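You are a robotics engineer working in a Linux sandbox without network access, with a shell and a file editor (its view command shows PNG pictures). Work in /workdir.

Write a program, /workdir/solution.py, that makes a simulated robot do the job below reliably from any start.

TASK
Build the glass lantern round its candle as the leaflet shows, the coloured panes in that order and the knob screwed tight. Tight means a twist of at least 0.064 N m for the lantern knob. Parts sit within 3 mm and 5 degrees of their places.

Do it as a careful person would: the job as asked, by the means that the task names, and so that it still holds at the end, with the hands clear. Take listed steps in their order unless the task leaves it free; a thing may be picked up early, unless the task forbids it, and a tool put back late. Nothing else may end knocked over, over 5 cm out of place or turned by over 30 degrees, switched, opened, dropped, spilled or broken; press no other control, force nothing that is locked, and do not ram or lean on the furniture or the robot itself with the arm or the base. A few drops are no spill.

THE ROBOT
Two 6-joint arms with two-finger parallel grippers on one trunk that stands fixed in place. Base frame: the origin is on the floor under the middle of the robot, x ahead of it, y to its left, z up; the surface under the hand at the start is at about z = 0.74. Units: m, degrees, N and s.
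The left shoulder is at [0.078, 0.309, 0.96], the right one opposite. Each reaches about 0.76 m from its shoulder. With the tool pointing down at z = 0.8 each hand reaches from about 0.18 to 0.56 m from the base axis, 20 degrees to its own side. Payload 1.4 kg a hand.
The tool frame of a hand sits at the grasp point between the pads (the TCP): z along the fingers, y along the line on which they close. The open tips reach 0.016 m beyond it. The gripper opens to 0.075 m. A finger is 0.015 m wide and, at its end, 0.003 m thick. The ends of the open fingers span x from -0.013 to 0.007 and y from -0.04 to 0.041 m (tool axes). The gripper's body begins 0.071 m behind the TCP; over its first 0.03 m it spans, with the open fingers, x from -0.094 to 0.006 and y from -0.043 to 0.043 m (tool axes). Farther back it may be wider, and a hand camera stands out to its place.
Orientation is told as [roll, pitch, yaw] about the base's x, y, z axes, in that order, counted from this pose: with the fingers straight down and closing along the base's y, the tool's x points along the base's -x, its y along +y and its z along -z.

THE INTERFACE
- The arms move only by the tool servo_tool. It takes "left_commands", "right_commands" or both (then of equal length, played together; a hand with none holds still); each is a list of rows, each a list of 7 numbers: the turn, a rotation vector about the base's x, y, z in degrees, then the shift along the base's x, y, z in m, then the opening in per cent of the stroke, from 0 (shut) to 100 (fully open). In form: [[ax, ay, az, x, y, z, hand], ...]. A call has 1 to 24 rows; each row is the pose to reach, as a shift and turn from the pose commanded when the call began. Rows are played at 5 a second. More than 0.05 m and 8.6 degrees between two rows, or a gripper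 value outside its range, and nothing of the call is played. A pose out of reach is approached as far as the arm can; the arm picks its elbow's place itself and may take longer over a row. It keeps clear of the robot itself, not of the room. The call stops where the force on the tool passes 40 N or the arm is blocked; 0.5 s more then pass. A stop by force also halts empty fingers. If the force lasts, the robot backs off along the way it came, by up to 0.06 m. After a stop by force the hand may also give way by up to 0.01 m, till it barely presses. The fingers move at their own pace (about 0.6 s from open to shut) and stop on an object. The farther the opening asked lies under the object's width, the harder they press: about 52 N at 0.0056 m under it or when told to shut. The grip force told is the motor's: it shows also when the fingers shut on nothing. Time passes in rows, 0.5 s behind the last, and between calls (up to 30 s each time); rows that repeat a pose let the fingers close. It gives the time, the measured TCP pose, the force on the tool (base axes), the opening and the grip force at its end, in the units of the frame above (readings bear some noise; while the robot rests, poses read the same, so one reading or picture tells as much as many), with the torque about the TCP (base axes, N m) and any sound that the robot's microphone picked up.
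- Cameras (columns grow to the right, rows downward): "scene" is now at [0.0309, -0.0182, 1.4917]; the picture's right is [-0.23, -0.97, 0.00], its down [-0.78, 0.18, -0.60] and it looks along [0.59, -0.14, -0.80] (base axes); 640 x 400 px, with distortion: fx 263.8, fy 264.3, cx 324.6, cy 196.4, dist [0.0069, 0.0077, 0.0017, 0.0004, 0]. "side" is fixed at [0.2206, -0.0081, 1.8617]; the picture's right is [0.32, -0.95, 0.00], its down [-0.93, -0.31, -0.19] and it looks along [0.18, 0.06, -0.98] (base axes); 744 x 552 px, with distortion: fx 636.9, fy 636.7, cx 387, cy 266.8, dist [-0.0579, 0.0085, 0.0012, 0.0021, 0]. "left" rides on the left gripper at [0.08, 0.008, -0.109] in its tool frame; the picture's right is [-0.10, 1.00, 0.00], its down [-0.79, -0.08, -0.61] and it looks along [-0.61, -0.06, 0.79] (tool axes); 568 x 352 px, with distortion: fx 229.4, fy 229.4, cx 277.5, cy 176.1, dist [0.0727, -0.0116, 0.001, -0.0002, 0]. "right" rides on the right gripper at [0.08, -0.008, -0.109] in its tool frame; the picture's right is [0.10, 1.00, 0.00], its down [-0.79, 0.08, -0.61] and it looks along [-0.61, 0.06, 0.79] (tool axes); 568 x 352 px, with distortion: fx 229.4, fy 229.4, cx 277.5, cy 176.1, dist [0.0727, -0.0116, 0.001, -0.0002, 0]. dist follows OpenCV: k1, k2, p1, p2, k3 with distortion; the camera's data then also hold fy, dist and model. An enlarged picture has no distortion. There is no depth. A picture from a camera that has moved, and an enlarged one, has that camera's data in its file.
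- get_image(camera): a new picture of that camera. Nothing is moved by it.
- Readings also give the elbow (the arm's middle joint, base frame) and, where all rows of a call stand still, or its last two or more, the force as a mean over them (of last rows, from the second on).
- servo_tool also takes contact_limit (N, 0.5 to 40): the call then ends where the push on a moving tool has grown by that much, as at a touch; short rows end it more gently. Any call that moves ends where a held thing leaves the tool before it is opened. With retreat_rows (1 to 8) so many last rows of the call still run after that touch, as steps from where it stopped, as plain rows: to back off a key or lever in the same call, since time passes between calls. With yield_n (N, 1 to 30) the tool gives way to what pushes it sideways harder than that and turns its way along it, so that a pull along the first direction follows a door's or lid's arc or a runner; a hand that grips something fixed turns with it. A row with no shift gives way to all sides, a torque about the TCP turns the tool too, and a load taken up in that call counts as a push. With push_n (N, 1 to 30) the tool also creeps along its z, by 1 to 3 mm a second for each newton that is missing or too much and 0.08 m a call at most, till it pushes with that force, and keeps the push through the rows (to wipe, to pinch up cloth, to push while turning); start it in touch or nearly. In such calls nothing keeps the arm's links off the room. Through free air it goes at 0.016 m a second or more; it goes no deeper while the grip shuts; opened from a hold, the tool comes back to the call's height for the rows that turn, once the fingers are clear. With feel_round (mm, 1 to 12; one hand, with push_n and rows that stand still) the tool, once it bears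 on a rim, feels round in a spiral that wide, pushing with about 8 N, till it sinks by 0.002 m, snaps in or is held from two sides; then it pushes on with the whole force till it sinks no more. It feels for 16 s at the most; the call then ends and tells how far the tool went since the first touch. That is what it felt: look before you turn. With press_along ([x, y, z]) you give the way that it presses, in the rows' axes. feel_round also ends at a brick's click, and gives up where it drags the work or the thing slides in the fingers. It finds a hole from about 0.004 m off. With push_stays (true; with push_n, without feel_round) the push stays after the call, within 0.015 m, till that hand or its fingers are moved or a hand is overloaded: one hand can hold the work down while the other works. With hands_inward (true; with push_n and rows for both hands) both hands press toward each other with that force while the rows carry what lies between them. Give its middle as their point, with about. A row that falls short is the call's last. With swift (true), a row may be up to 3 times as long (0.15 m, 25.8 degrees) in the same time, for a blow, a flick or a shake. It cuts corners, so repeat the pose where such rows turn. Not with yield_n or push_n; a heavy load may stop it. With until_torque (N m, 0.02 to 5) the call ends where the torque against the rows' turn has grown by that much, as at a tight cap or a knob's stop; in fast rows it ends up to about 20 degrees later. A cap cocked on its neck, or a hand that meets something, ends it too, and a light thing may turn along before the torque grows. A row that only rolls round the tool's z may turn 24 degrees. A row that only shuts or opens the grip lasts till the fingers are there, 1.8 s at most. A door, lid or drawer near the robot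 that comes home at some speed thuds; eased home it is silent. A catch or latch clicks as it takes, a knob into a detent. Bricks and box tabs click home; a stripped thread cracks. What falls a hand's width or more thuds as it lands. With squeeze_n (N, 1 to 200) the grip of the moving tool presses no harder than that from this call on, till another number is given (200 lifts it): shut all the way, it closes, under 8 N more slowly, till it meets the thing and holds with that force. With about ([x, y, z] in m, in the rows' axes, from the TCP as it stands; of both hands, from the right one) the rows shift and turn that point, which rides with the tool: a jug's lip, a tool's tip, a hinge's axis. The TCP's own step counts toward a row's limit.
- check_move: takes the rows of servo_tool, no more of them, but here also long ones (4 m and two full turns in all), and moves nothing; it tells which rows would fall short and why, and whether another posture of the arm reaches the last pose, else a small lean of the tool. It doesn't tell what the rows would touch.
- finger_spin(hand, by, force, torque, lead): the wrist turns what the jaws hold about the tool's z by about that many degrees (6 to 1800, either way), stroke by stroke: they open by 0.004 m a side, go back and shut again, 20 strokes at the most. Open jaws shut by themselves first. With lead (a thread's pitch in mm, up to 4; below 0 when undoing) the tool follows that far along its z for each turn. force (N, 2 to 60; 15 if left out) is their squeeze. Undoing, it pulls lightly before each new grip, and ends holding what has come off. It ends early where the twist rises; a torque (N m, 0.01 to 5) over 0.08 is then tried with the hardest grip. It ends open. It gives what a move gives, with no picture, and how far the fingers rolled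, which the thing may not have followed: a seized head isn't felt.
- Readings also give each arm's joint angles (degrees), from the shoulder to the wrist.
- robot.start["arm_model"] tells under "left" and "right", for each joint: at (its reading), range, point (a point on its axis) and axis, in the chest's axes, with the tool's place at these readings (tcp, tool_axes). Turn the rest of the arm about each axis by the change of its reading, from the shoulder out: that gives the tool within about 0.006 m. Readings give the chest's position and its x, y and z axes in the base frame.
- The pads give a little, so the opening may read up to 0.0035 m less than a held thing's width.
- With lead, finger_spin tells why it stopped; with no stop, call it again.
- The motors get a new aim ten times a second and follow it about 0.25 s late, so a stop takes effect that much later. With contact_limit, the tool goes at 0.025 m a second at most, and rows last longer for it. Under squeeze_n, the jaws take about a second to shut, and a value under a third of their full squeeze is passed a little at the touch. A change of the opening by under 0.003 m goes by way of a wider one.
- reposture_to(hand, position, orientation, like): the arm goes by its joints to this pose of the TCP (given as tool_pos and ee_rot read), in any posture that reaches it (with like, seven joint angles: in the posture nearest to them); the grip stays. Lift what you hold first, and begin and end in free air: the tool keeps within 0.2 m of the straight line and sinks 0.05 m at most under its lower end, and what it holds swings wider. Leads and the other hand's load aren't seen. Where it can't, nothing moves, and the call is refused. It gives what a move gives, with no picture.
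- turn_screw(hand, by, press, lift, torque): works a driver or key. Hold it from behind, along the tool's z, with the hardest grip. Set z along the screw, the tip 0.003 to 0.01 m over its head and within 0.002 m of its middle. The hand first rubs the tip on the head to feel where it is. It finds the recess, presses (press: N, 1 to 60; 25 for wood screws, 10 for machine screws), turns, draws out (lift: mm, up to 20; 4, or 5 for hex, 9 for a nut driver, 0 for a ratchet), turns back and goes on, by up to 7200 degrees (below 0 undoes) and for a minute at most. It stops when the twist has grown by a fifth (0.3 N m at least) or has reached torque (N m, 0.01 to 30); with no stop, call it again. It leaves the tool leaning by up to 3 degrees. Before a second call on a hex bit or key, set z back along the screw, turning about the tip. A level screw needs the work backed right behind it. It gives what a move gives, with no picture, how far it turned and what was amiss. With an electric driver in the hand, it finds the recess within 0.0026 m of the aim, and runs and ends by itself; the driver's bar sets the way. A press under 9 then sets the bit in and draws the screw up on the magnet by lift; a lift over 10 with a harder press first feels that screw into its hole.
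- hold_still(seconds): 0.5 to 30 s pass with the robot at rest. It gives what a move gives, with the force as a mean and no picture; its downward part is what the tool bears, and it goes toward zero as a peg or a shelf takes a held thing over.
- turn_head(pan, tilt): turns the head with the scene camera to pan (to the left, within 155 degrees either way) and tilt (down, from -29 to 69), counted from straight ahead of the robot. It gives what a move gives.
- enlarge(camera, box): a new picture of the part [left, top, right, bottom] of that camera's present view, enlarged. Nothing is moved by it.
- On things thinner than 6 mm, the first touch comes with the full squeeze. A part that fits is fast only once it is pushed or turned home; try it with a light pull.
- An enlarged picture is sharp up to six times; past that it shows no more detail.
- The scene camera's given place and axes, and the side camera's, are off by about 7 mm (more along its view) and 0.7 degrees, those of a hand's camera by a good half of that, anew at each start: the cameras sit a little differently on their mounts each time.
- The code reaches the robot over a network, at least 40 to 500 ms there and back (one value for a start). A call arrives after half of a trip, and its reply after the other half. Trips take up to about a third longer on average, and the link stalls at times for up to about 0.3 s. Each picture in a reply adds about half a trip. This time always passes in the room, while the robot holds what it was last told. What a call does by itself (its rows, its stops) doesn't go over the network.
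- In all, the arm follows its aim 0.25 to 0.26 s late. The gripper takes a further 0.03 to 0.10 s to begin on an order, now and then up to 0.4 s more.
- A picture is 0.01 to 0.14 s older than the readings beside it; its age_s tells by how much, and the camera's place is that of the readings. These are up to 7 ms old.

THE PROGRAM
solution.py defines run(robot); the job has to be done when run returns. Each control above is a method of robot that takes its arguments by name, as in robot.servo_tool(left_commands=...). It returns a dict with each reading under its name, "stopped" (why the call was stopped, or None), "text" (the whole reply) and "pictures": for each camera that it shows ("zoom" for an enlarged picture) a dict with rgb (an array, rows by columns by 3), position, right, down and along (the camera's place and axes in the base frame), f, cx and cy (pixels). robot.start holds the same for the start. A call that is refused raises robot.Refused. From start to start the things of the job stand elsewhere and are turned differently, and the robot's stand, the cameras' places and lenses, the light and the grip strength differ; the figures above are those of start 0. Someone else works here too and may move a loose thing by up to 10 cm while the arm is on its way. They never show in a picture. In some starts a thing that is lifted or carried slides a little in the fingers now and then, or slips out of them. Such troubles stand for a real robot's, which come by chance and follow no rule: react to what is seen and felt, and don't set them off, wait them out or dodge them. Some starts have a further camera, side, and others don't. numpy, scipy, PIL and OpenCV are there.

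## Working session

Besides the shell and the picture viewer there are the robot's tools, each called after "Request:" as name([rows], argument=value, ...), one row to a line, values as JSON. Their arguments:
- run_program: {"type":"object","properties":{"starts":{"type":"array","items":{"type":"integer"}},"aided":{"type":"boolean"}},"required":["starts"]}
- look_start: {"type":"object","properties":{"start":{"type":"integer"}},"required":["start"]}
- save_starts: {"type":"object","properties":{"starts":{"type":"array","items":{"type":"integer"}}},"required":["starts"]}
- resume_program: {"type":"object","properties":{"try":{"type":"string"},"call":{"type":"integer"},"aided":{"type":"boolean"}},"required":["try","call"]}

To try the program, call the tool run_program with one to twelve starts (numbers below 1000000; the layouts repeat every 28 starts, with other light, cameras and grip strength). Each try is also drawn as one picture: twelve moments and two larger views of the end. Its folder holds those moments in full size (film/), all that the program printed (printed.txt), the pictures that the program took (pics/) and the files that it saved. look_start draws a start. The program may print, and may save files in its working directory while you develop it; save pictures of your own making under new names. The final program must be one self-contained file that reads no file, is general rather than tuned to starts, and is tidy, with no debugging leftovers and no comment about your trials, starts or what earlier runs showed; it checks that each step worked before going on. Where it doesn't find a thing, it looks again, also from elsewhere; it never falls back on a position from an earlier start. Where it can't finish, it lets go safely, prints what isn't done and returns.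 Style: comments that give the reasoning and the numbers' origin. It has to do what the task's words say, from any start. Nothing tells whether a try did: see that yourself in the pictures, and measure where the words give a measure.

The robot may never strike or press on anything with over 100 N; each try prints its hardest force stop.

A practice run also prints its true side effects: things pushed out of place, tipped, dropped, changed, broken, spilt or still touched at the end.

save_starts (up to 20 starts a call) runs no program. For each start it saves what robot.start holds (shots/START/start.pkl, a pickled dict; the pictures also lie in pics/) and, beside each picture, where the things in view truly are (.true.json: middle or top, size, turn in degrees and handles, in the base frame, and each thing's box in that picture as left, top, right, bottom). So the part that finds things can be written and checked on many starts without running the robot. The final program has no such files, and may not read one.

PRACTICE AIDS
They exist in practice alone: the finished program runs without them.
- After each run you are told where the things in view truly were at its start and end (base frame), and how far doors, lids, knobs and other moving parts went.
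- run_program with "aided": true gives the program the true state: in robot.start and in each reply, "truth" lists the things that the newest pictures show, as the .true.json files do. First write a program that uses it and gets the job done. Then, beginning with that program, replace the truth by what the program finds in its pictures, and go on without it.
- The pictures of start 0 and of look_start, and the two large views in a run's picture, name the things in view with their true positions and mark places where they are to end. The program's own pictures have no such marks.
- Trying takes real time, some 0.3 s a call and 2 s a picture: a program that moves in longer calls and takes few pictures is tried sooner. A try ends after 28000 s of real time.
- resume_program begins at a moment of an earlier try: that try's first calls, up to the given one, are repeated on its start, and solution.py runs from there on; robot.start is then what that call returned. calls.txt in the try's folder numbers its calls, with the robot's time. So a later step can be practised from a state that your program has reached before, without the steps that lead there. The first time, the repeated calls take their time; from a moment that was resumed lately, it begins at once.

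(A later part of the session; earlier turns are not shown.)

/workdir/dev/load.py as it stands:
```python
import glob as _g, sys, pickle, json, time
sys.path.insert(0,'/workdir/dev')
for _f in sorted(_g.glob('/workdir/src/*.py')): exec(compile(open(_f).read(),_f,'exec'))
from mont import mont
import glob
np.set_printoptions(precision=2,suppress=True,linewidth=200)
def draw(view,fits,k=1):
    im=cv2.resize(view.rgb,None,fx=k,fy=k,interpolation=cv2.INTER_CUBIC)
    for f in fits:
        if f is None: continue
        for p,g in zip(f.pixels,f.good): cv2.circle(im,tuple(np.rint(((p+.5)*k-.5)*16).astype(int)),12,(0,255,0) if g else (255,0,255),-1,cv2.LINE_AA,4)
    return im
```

```bash
cd /workdir; cat src/80_plan.py; cat dev/wrap.py; cat dev/show.sh; cat dev/off.py
```

```text
# ---------------------------------------------------------------- planning
# A hand keeps its tilt from taking a part to seating it, and reaches little at the
# height of the posts' tops. "Ease" is 1 with room all round and under 0 where it can't.

EASY = 0.65
SPOT_SCALE = np.array([1, 1, 0.1])    # of x, y and yaw: the base's corners go 0.1 m per radian
HEADROOM = 38 * MM                    # over a socket's mouth, for the hops


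def stand_off(tool):
    """Where the open fingers are clear of the part that they hold at that pose."""
    return shifted(tool @ pose(p=(0, 0, -20 * MM)), 40 * MM * UP)


def standing(spots):
    """Poses on the table for rows of x, y and yaw."""
    spots = np.asarray(spots)
    T = np.tile(placed(0, 0, TABLE), (len(spots), 1, 1))
    T[:, :3, :3], T[:, :2, 3] = Rotation.from_rotvec(np.outer(spots[:, 2], UP)).as_matrix(), spots[:, :2]
    return T


def spot_of(thing):
    return np.r_[thing.pose[:2, 3], heading(thing.pose)]


def best_of(options):
    return max(options, key=lambda option: option[0])


class Planner(Kit):
    @contextmanager
    def supposing(self):
        """Inside, the things may be put anywhere in thought."""
        real = [(thing, dict(vars(thing))) for thing in self.things]
        yield
        for thing, state in real:
            vars(thing).update(state)

    def ease(self, arm, tools, opening, lift):
        """How well the hand gets to each of the tool poses, and from there lift higher."""
        postures = arm.posture(np.stack([tools, stand_off(tools), shifted(tools, UP * lift)], -3))
        ease = arm.room(postures).min(-1) / (15 * DEG)
        reached = ease > 0
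        if reached.any():
            gaps = self.clearance(arm, postures[reached].reshape(-1, 6), opening, alone=True).reshape(-1, 3).min(1)
            ease[reached] = np.where(gaps > 1 * MM, ease[reached].clip(0, 1) * (gaps / (4 * MM)).clip(0, 1) ** 0.5, -1)
        return ease

    def setting_ease(self, arm, part, grips, T=None):
        """The ease of setting the part in its seat, or down at T, for each of its turns and each grip."""
        if T is not None:
            return self.ease(arm, (T @ part.turns)[:, None] @ grips, part.opening, HEADROOM)
        tools = (shifted(part.target, part.short * UP) @ part.turns)[:, None] @ grips
        ease = self.ease(arm, tools, part.opening, part.depth + HEADROOM)
        if part is self.knob:    # it must go on clockwise from there, by 60 degrees or better 120
            onward = np.minimum.accumulate([np.roll(ease, k, 0) for k in range(9)])
            ease = np.where(onward[4] > 0, onward[4:].clip(0).mean(0), -1)
        return ease

    def best_turn(self, arm, tools, ease):
        """Among equally easy tool poses, the one with the straightest wrist."""
        return np.argmax(ease - 0.05 * np.nan_to_num(norm(arm.posture(tools)[:, 4:], axis=1)))

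    def plan(self, part, T=None):
        """The ease, arm and grip with which the part is best taken to its seat, or to T."""
        options = []
        for arm in self.arms.values():
            tools = (part.pose @ part.turns)[:, None] @ part.grips
            take = self.ease(arm, tools, part.opening, 50 * MM)
            both = take.max(0)
            can = both > 0
            both[can] = np.minimum(both[can], self.setting_ease(arm, part, part.grips[can], T).max(0))
            g = np.argmax(both * part.merits)
            grip = part.turns[self.best_turn(arm, tools[:, g], take[:, g])] @ part.grips[g]
            options.append((both[g] * part.merits[g], arm, grip))
        return best_of(options)

    def share_out_corners(self):
        """The far corners come first, so that no hand has to reach over a standing
        post, and each gets the post that is best taken there."""
        seats = [placed(x * MM, y * MM, (BASE_TOP - TENON) * MM) for x, y in rectangle(PITCH)]
        hand = min(SIDE, key=lambda hand: norm(self.post_holder.pose[:3, 3] - shoulder(hand)))
        seats.sort(key=lambda seat: -norm((self.base.pose @ seat)[:3, 3] - shoulder(hand)))
        for k, seat in enumerate(seats):
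            for post in self.posts[k:]:
                post.seat = seat
            self.posts[k:] = sorted(self.posts[k:], key=lambda post: -self.plan(post)[0])

    def share_out_sides(self, first):
        """The base looks alike from all four sides, so the leaflet's ring may begin at any."""
        for pane in self.panes:
            side = first + PANES_FROM_ABOVE.index(pane.shape.colour)
            pane.seat = placed(0, 0, 0, side * np.pi / 2) @ placed(0, PITCH / 2 * MM, BASE_TOP * MM)

    def build_in_thought(self, parts, least):
        """Seats the parts in turn and gives the ease of the hardest, if that is over least."""
        ease = 1
        for part in parts:
            if ease > least:
                ease = min(ease, self.plan(part)[0])
            part.parent, part.value = self.base, part.seat
        return ease

    def best_ring(self, least=0):
        """The ease of the hardest pane, and the side where the ring begins for that."""
        options = []
        for first in range(4):
            with self.supposing():
                self.share_out_sides(first)
                options.append((self.build_in_thought(self.panes, least), first))
            least = max(least, options[-1][0])
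        return best_of(options)

    def outlook(self, T, least):
        """The ease of the hardest of the large parts with the base at T, if that is over least."""
        with self.supposing():
            self.base.value, self.knob.known = T, False
            self.build_in_thought(self.parts[:6], 1)
            ease = self.best_ring(least)[0]
            return min(ease, self.plan(self.roof)[0]) if ease > least else ease

    def elbow_room(self, part, spots, others):
        """The gap between the part at each of the spots and each of the other things."""
        rim = carried(standing(spots), part.shape.hull[part.shape.hull[:, 2] < 8 * MM] * [1, 1, 0] + 8 * MM * UP)
        gaps = [thing.shape.distance(apply(inv(thing.pose), rim)) for thing in others]
        return np.min(gaps + [self.on_table(rim) + 10 * MM], 2)

    def stations(self, movable):
        """Ways along which the base can slide, first to where a hand best reaches over all its
        sides; each with those of the movable things that stand in it."""
        steps = np.mgrid[-26:5, -16:19, -10:11].reshape(3, -1).T * 10 * MM
        steps = steps[np.argsort(norm(steps, axis=1))]
        spots = spot_of(self.base) + steps / SPOT_SCALE
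        fixed = [thing for thing in self.things if thing.parent is None and thing not in [self.base, *movable]]
        gaps = self.elbow_room(self.base, spots, fixed).min(0)
        free = gaps >= min(6 * MM, gaps[0])
        spots, tree = spots[free], KDTree(steps[free])
        met = self.elbow_room(self.base, spots, movable)[:-1] < 10 * MM
        toll = 1 + (12 * MM / gaps[free].clip(3 * MM)) ** 2 + 3 * met.sum(0)
        graph = tree.sparse_distance_matrix(tree, 18 * MM, output_type="coo_matrix").multiply(toll)
        lengths, before = dijkstra(graph, indices=0, return_predecessors=True)
        arm = min(self.arms.values(), key=lambda arm: norm(self.pane_holder.pose[:3, 3] - shoulder(arm.hand)))
        room = np.full(len(spots), 20 * DEG)
        for pane in self.panes:
            tools = standing(spots)[:, None, None] @ (pane.seat @ pane.turns)[:, None] @ pane.grips[23:32:2]
            both = [arm.room(arm.posture(shifted(tools, UP * z))) for z in (0, pane.depth + HEADROOM)]
            room = np.minimum(room, np.min(both, 0).max((1, 2)))
        merit = room - 0.5 * norm(spots[:, :2] - shoulder(arm.hand)[:2], axis=1) - 0.3 * lengths
        for _ in range(40):
            way = [merit.argmax()]
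            if np.isfinite(merit.max()):
                while way[0]:
                    way.insert(0, before[way[0]])
                yield spots[way], [thing for thing, hit in zip(movable, met[:, way].any(1)) if hit]
            merit[norm((spots - spots[way[-1]]) * SPOT_SCALE, axis=1) < 22 * MM] = -np.inf

    def handle(self, way):
        """The ease, arm and grip with which the base is best drawn along the way."""
        base, options = self.base, []
        upright = base.grips[:, 2, 2] < -np.cos(36 * DEG)    # else no finger fits in the recess
        grips = (base.turns[:, None] @ base.grips[upright]).reshape(-1, 4, 4)
        with self.supposing():
            base.known = False
            for arm in self.arms.values():
                ease = self.ease(arm, standing([*way[::3], way[-1]])[:, None] @ grips, base.opening, 0).min(0)
                ease *= np.tile(base.merits[upright], len(base.turns))
                g = self.best_turn(arm, base.pose @ grips, ease)
                options.append((ease[g], arm, grips[g]))
        return best_of(options)

    def can_slide(self, way, met):
        with self.supposing():
            for part in met:
                ease, part.value = self.plan_aside(part, way)
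                if ease < EASY / 2:
                    return False
            return self.handle(way)[0] > EASY / 3

    def plan_station(self):
        """The way along which the base is best moved, if any, and what must first get out of it.
        A move has to gain a tenth in ease, and as much again for each thing set aside."""
        best, choice = max(self.outlook(self.base.pose, 0), 0), (None, [])
        for way, met in self.stations([self.cup, self.candle, self.knob]):
            if best > EASY:
                break
            worth = 0.9 ** (1 + len(met))
            ease = worth * self.outlook(standing(way)[-1], best / worth)
            if ease > best and self.can_slide(way, met):
                best, choice = ease, (way, met)
        return choice

    def plan_aside(self, part, way):
        """The ease and the pose of a free spot to which the part can be taken now, and from
        which it can be taken to its seat in its turn, once the base has gone the way."""
        spots = np.mgrid[0.25:0.62:0.02, -0.46:0.46:0.02, 0:1].reshape(3, -1).T + [0, 0, heading(part.pose)]
        others = [thing for thing in self.things if thing.parent is None and thing is not part]
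        gaps = self.elbow_room(part, spots, others).min(0)
        with self.supposing():
            for T in standing(way):
                self.base.value = T
                gaps = np.minimum(gaps, self.elbow_room(part, spots, [self.base])[0])
        order = np.argsort(norm(spots - spot_of(part), axis=1) - 8 * np.minimum(gaps, 45 * MM))
        best = 0, None
        for T in standing(spots[order[gaps[order] > 18 * MM]]):
            with self.supposing():
                self.base.value, part.value = standing(way)[-1], T
                self.build_in_thought(self.parts[:self.parts.index(part)], 1)
                later = self.plan(part)[0]
            if later > best[0]:
                best = best_of([best, (min(later, self.plan(part, T)[0]), T)])
            if best[0] > 0.8 * EASY:
                break
        return best

# ================= debugging wrapper (not part of the final program)
import os, sys, pickle, time, types, traceback
cv2.setNumThreads(1)
np.set_printoptions(precision=2, suppress=True, linewidth=200)
class D: calls=0; t=0; n=0; fits=[]; truth=[]; log=None; view=None; pic=None; job=None
def say(*a):
    if D.log is None: os.makedirs('dbg',exist_ok=True); D.log=open('log.txt','w',buffering=1)
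    print('%d t%.0f'%(D.calls,D.t),*a,file=D.log)
def tw(T): d=to_twist(T); return '[%.1f %.1f %.1f | %.1f %.1f %.1f]'%(*d[:3]/DEG,*d[3:]/MM)
class Proxy:
    def __init__(s,r): s.r=r; s.start=r.start; s.Refused=r.Refused
    def __getattr__(s,name):
        f=getattr(s.r,name)
        def g(**k):
            D.calls+=1
            r=f(**k)
            D.t=r.get('time',D.t) or D.t
            if 'zoom' in r.get('pictures',{}): D.pic=r['pictures']['zoom']; D.truth=r.get('truth') or []
            else:
                odd=[l for l in r['text'].split('\n') if not l.startswith(('left_','right_','time','chest','head')) and l.strip()]
                txt=' / '.join(odd)
                if r['stopped'] or txt not in D.__dict__.get('common',()): say('   ROBOT',name,r['stopped'],txt[:300]) if (r['stopped'] or any(w in txt.lower() for w in ('sound','heard','click','thud','crack','reach','short','micro'))) else None
            return r
        return g
def _draw(view,fits):
    im=view.rgb.copy()
    for f in fits:
        for p,g in zip(f.pixels,f.good): cv2.circle(im,tuple(np.rint(p*16).astype(int)),9,(0,255,0) if g else (255,0,255),-1,cv2.LINE_AA,4)
    return im
_pic,_try,_look=Scene.picture,Scene.try_fit,Scene.look
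def picture_(s,camera,*a,**k):
    v=_pic(s,camera,*a,**k); D.view=v; D.fits=[]
    if v: cv2.imwrite('dbg/%04d.jpg'%D.calls,v.rgb[...,::-1],[1,92])
    return v
def try_(s,camera,view,thing,*a):
    E=inv(s.cameras[camera].pose)@thing.pose
    r=_try(s,camera,view,thing,*a)
    q=D.fits[-1][1] if a else 0
    if a and not (r and r.quality>max(.7,q.quality+min(.08,.35*(1-q.quality))+4/len(q.good))): return r
    D.fits.append((thing,r,E,'JUMP-' if a else '')); return r
def look_(s,camera,things,*a,**k):
    v=_look(s,camera,things,*a,**k)
    if D.view:
        cv2.imwrite('dbg/%04d.jpg'%D.calls,_draw(D.view,{t:f for t,f,*_ in D.fits if f}.values())[...,::-1],[1,88])
        say('  look',camera,*['%s:%s'%(j+t.name.replace(' ','_'),f and '%.2f/%d%s'%(f.quality,len(f.good),tw(inv(E)@f.pose))) for t,f,E,j in D.fits])
    return v
Scene.picture,Scene.try_fit,Scene.look=picture_,try_,look_
_follow=Arm.follow
def follow_(s,path,*a,**k):
    try: return _follow(s,path,*a,**k)
    finally:
        W=s.frames(np.array(path)[-1])[-1]
        say('  move',s.hand[0],(s.pose[:3,3]/MM).round().astype(int),'err',((s.pose[:3,3]-W[:3,3])/MM).round(1),'dq',(s.joints-np.array(path)[-1])/DEG,'w%.1f'%(s.width/MM),'F',getattr(s,'reply',{}).get(s.hand+'_ft_force'),'Tz',getattr(s,'reply',{}).get(s.hand+'_ft_torque',[0]*3)[2])
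Arm.follow=follow_
_land=Arm.land
def land_(s,goal,point,*a):
    n=s.landings.copy(); _land(s,goal,point,*a); say('  land',''.join(str(j+1) if s.landings[j]>n[j] else '.' for j in range(6)),tw(inv(goal)@s.pose@point),'trim',(s.trim/DEG).round(1))
Arm.land=land_
_pursue=Arm.pursue
def pursue_(s,T,*a):
    _pursue(s,T,*a); say('  pursue',s.hand[0],(s.pose[:3,3]/MM).round().astype(int),'err',((s.pose[:3,3]-T[:3,3])/MM).round(1),(turn_vector(s.pose[:3,:3]@T[:3,:3].T)/DEG).round(1),'F',s.reply[s.hand+'_ft_force'],s.reply[s.hand+'_ft_torque'])
Arm.pursue=pursue_
class _P(pickle.Pickler):
    def persistent_id(s,o):
        if isinstance(o,Proxy): return 'robot'
        if isinstance(o,(type,types.FunctionType)) and globals().get(getattr(o,'__name__',''))is o and o.__module__==Arm.__module__: return o.__name__
def checkpoint(job,what=''):
    with open('dbg/ck%04d.pkl'%D.calls,'wb') as f: _P(f,2).dump(job)
    say('CHECKPOINT',what)
def restore(path,robot):
    class U(pickle.Unpickler):
        def persistent_load(s,k): return robot if k=='robot' else globals()[k]
    D.calls=int(path[-8:-4]); old=U(open(path,'rb')).load()
    new=Job(types.SimpleNamespace(start=pickle.load(open('/workdir/shots/0/start.pkl','rb'))))
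    pairs=list(zip(old.belief.unknowns,new.belief.unknowns))+[(old.arms[h],new.arms[h]) for h in SIDE]
    for o,n in pairs:
        for k,v in n.__dict__.items():
            if k not in o.__dict__ or (isinstance(o,Thing) and k not in('belief','slot','value','parent','known','seat','seated','name','home')): setattr(o,k,v)
    for k,v in new.__dict__.items():
        if k not in old.__dict__: setattr(old,k,v)
    return old
def traced(cls,name,ck=False):
    f=getattr(cls,name)
    def g(s,*a,**k):
        what=' '.join([name]+[getattr(x,'name',None) or x.hand for x in a if isinstance(x,(Thing,Arm))])
        checkpoint(s,what) if ck else say('>',what)
        try: return f(s,*a,**k)
        except Trouble as e:
            if not getattr(e,'told',0): e.told=1; say('TROUBLE in',what,':',e)
            raise
    setattr(cls,name,g)
RESUME=None
def main(robot): _run(robot)
_run=globals().get('run')
def run(robot):
    say('start'); t=time.process_time()
    try: main(Proxy(robot))
    except Exception: say(traceback.format_exc()); print('CRASH',traceback.format_exc()[-300:])
    say('END cpu %.0f'%(time.process_time()-t))
_take,_sight,_height=Job.take,Job.sight,Job.height
def take_(s,part,ease,arm,grip):
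    say('> take',arm.hand,part.name,'ease %.2f tilt %.0f'%(ease,np.arccos(-grip[2,2])/DEG),'pad',apply(grip,PAD)/MM,'q',(arm.posture(part.pose@grip)/DEG).round()); return _take(s,part,ease,arm,grip)
def sight_(s,part,*a,**k):
    r=_sight(s,part,*a,**k); g,gs=s.goal(part); say('  off',tw(inv(g)@part.pose),'mis %.2f'%s.misplaced(part),'sd',np.sqrt(np.diag(part.doubt(gs[0])))/spread(1,1)); return r
def height_(s,part):
    r=_height(s,part); m='  at '+tw(inv(s.goal(part)[0])@part.pose)+(' F%s'%part.parent.reply[part.parent.hand+'_ft_force'] if isinstance(part.parent,Arm) else '')
    if m!=D.__dict__.get('last'): say(m); D.last=m
    return r
Job.take,Job.sight,Job.height=take_,sight_,height_
for n in ('persist','enter','screw','make_room','recover'): traced(Job,n,True)
for n in ('fit_part','lower','let_go','locate','shift_base','set_aside','put_back','put_down','search','survey'): traced(Job,n)
_dip=Arm.dip
def dip_(s,d,*a):
    if d>0: say('  peck')
    _dip(s,d,*a)
Arm.dip=dip_
show () 
{ 
    awk -v a=$2 -v b=$3 '$1>=a && $1<=b' runs/$1/log.txt | cut -c1-${4:-170}
}
# offline: load a checkpoint
exec(open('/workdir/dev/load.py').read())
import os; os.makedirs('/tmp/off',exist_ok=True); os.chdir('/tmp/off')
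exec(open('/workdir/dev/wrap.py').read())
def say(*a): print(*a)
def ck(run,n=None):
    fs=sorted(glob.glob(f'/workdir/runs/{run}/dbg/ck*.pkl')); return restore(fs[-1] if n is None else f'/workdir/runs/{run}/dbg/ck{n:04d}.pkl',None)
def pic(run,call):
    ns=[int(l.split()[0]) for l in open(f'/workdir/runs/{run}/calls.txt') if 'enlarge' in l]
    fs=sorted(glob.glob(f'/workdir/runs/{run}/pics/*_zoom.json'),key=lambda f:int(os.path.basename(f).split('_')[0]))
    f=fs[ns.index(call)-(len(ns)-len(fs))]; p=json.load(open(f)); p['rgb']=cv2.imread(f[:-4]+'png')[...,::-1]; return p
def relook(J,run,call,cam,things):
    p=pic(run,call); J.robot=types.SimpleNamespace(enlarge=lambda **k:{'pictures':{'zoom':p}}); D.calls=call
    return J.look(cam,things)
```

```bash
cd /workdir; grep -nE "CHECKPOINT|TROUBLE|ROBOT|> take|> shift|> set_aside" runs/024_start39/log.txt | cut -d: -f2- | cut -c1-170
```

```text
35 t59 CHECKPOINT persist cup
37 t59 CHECKPOINT make_room
37 t59 > set_aside candle
37 t59 > take left candle ease 1.00 tilt 15 pad [ 0.  0. 48.] q [-53.  53. -19. -48.  -2.  -3.]
59 t117 > shift_base
59 t117 > take right base ease 1.00 tilt 15 pad [-50.   0.  24.] q [ 29.  49.  -6. -57.   6.  25.]
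112 t199 > take right cup ease 0.95 tilt 0 pad [ 0.  0. 24.] q [ -2.  28.  32. -60.   0.   6.]
122 t223 CHECKPOINT enter right cup
143 t250 CHECKPOINT persist candle
144 t250 > take left candle ease 1.00 tilt 15 pad [ 0.  0. 48.] q [-20.  39.   6. -47. -15. -81.]
158 t287 CHECKPOINT enter left candle
181 t325 CHECKPOINT persist post 3
183 t325 > take right post 3 ease 1.00 tilt 15 pad [  0.   0. 112.] q [ 56.  45. -23. -32.  11.  43.]
194 t357 CHECKPOINT enter right post 3
216 t388 CHECKPOINT persist post 4
217 t388 > take right post 4 ease 1.00 tilt 15 pad [  0.   0. 112.] q [ 52.  36.  -8. -39.  -9. -41.]
226 t408 CHECKPOINT enter right post 4
249 t437 CHECKPOINT persist post 2
250 t437 > take left post 2 ease 0.99 tilt 20 pad [  0.   0. 112.] q [-32.   8.  33. -56.  12.  39.]
259 t460 CHECKPOINT enter left post 2
293 t521 CHECKPOINT persist post 1
295 t521 > take left post 1 ease 1.00 tilt 15 pad [  0.   0. 112.] q [-21.   5.  36. -53.   7.  30.]
301 t536 CHECKPOINT enter left post 1
324 t565 CHECKPOINT persist blue pane
327 t565 > take left blue pane ease 0.57 tilt 60 pad [-20.   0. 114.] q [ -16.   34.   20. -113.   -6.   -5.]
338 t592 CHECKPOINT enter left blue pane
387 t678 CHECKPOINT persist green pane
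388 t678 > take left green pane ease 0.75 tilt 50 pad [-20.   0. 103.] q [-26.  36.  11. -97.  -0.   3.]
398 t703 CHECKPOINT enter left green pane
445 t792 CHECKPOINT persist yellow pane
448 t792 > take left yellow pane ease 0.95 tilt 35 pad [ 0.  0. 95.] q [-12.  41.  -5. -70.  -6. -11.]
458 t818 CHECKPOINT enter left yellow pane
495 t890 TROUBLE in fit_part yellow pane : the yellow pane does not sit right
495 t890 CHECKPOINT recover
505 t904 CHECKPOINT persist red pane
506 t904 > take left red pane ease 0.96 tilt 30 pad [ 0. -0. 95.] q [-20.  42.  -9. -63.  -4.  -2.]
518 t934 CHECKPOINT enter left red pane
551 t982 CHECKPOINT persist roof
553 t982 > take right roof ease 1.00 tilt 15 pad [ 0.  0. 55.] q [ -4.  40.   2. -55.   7.  27.]
564 t1011 CHECKPOINT enter right roof
614 t1088 CHECKPOINT persist knob
615 t1088 > take right knob ease 0.69 tilt 40 pad [ 0.  0. 16.] q [   8.   19.   60. -104.   32.   48.]
623 t1110 CHECKPOINT enter right knob
642 t1140 CHECKPOINT screw right knob
804 t1542 TROUBLE in fit_part knob : the knob does not sit right
804 t1542 CHECKPOINT recover
813 t1555 > take right knob ease -0.00 tilt 10 pad [ 0.  0. 16.] q [ 41.  22. -13. -15.  -2.   6.]
813 t1555 TROUBLE in fit_part knob : neither hand can take the knob to its place
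813 t1555 CHECKPOINT recover
817 t1555 > take right knob ease -0.46 tilt 0 pad [ 0.  0. 16.] q [ 46.  17.  -6.  -7.  -3. 120.]
817 t1555 TROUBLE in fit_part knob : neither hand can take the knob to its place
817 t1555 CHECKPOINT recover
821 t1555 > take right knob ease -0.45 tilt 0 pad [ 0.  0. 16.] q [ 46.  17.  -6.  -8.  -3. 120.]
821 t1555 TROUBLE in fit_part knob : neither hand can take the knob to its place
821 t1555 CHECKPOINT recover
825 t1555 > take right knob ease -0.46 tilt 0 pad [ 0.  0. 16.] q [ 46.  17.  -6.  -7.  -3. 120.]
825 t1555 TROUBLE in fit_part knob : neither hand can take the knob to its place
825 t1555 CHECKPOINT recover
829 t1555 > take right knob ease -0.46 tilt 0 pad [ 0.  0. 16.] q [ 46.  17.  -6.  -7.  -3. 120.]
829 t1555 TROUBLE in fit_part knob : neither hand can take the knob to its place
829 t1555 CHECKPOINT recover
833 t1555 > take right knob ease -0.46 tilt 0 pad [ 0.  0. 16.] q [ 46.  17.  -6.  -7.  -3. 120.]
833 t1555 TROUBLE in fit_part knob : neither hand can take the knob to its place
833 t1555 CHECKPOINT recover
837 t1555 > take right knob ease -0.46 tilt 0 pad [ 0.  0. 16.] q [ 46.  17.  -6.  -7.  -3. 120.]
837 t1555 TROUBLE in fit_part knob : neither hand can take the knob to its place
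837 t1555 TROUBLE in persist knob : the knob could not be fitted
```

```bash
cd /workdir; grep -nE "CHECKPOINT|TROUBLE|ROBOT|> take|> shift|> set_aside" runs/024_start58/log.txt | cut -d: -f2- | cut -c1-170 | head -50
```

```text
38 t73 CHECKPOINT persist cup
39 t73 CHECKPOINT make_room
39 t73 > shift_base
39 t73 > take left base ease 0.99 tilt 20 pad [ 0. 50. 24.] q [-25.  60. -27. -53.   5.  14.]
74 t141 > take left cup ease 0.68 tilt 25 pad [ 0.  0. 24.] q [-55.  60. -26. -59.   1.   2.]
83 t164 CHECKPOINT enter left cup
106 t202 CHECKPOINT persist candle
107 t202 > take left candle ease 1.00 tilt 15 pad [ 0.  0. 48.] q [-37.  36.  11. -62.  -0.   0.]
116 t224 CHECKPOINT enter left candle
139 t259 CHECKPOINT persist post 4
140 t259 > take left post 4 ease 0.93 tilt 40 pad [  0.   0. 112.] q [-29.  -7.  55. -83.  20.  25.]
146 t274 CHECKPOINT enter left post 4
215 t410 CHECKPOINT persist post 1
216 t410 > take left post 1 ease 1.00 tilt 15 pad [  0.   0. 112.] q [ 10.   4.  37. -55.  -2.  -7.]
222 t426 CHECKPOINT enter left post 1
253 t488 CHECKPOINT persist post 2
254 t488 > take left post 2 ease 1.00 tilt 15 pad [  0.   0. 112.] q [ -1.   3.  38. -55.   1.   3.]
264 t514 CHECKPOINT enter left post 2
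287 t548 CHECKPOINT persist post 3
288 t548 > take left post 3 ease 1.00 tilt 15 pad [  0.   0. 112.] q [-11.   5.  36. -55.   4.  14.]
298 t575 CHECKPOINT enter left post 3
357 t680 CHECKPOINT persist blue pane
358 t680 > take left blue pane ease 0.58 tilt 45 pad [ 0.  0. 95.] q [ -9.  38.   2. -74.  32.  35.]
365 t698 CHECKPOINT enter left blue pane
397 t763 CHECKPOINT persist green pane
398 t763 > take left green pane ease 0.91 tilt 40 pad [ 0.  0. 95.] q [-13.  52. -25. -56.  28.  43.]
407 t785 CHECKPOINT enter left green pane
441 t855 CHECKPOINT persist yellow pane
442 t855 > take left yellow pane ease 0.97 tilt 25 pad [ 0.  0. 95.] q [ -0.  43. -13. -49.  16.  34.]
453 t885 CHECKPOINT enter left yellow pane
494 t964 CHECKPOINT persist red pane
495 t964 > take left red pane ease -0.04 tilt 25 pad [ 20.   0. 103.] q [ -5.  59. -45. -34.  15.  39.]
495 t964 TROUBLE in fit_part red pane : neither hand can take the red pane to its place
495 t964 CHECKPOINT recover
506 t989 > take left red pane ease -0.04 tilt 25 pad [ 20.   0. 103.] q [ -5.  59. -45. -34.  15.  39.]
506 t989 TROUBLE in fit_part red pane : neither hand can take the red pane to its place
506 t989 CHECKPOINT recover
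509 t989 > take left red pane ease -0.04 tilt 25 pad [ 20.   0. 103.] q [ -5.  59. -45. -34.  15.  39.]
509 t989 TROUBLE in fit_part red pane : neither hand can take the red pane to its place
509 t989 CHECKPOINT recover
512 t989 > take left red pane ease -0.04 tilt 25 pad [ 20.   0. 103.] q [ -5.  59. -45. -34.  15.  39.]
512 t989 TROUBLE in fit_part red pane : neither hand can take the red pane to its place
512 t989 CHECKPOINT recover
515 t989 > take left red pane ease -0.04 tilt 25 pad [ 20.   0. 103.] q [ -5.  59. -45. -34.  15.  39.]
515 t989 TROUBLE in fit_part red pane : neither hand can take the red pane to its place
515 t989 CHECKPOINT recover
518 t989 > take left red pane ease -0.04 tilt 25 pad [ 20.   0. 103.] q [ -5.  59. -45. -34.  15.  39.]
518 t989 TROUBLE in fit_part red pane : neither hand can take the red pane to its place
518 t989 CHECKPOINT recover
521 t989 > take left red pane ease -0.04 tilt 25 pad [ 20.   0. 103.] q [ -5.  59. -45. -34.  15.  39.]
```

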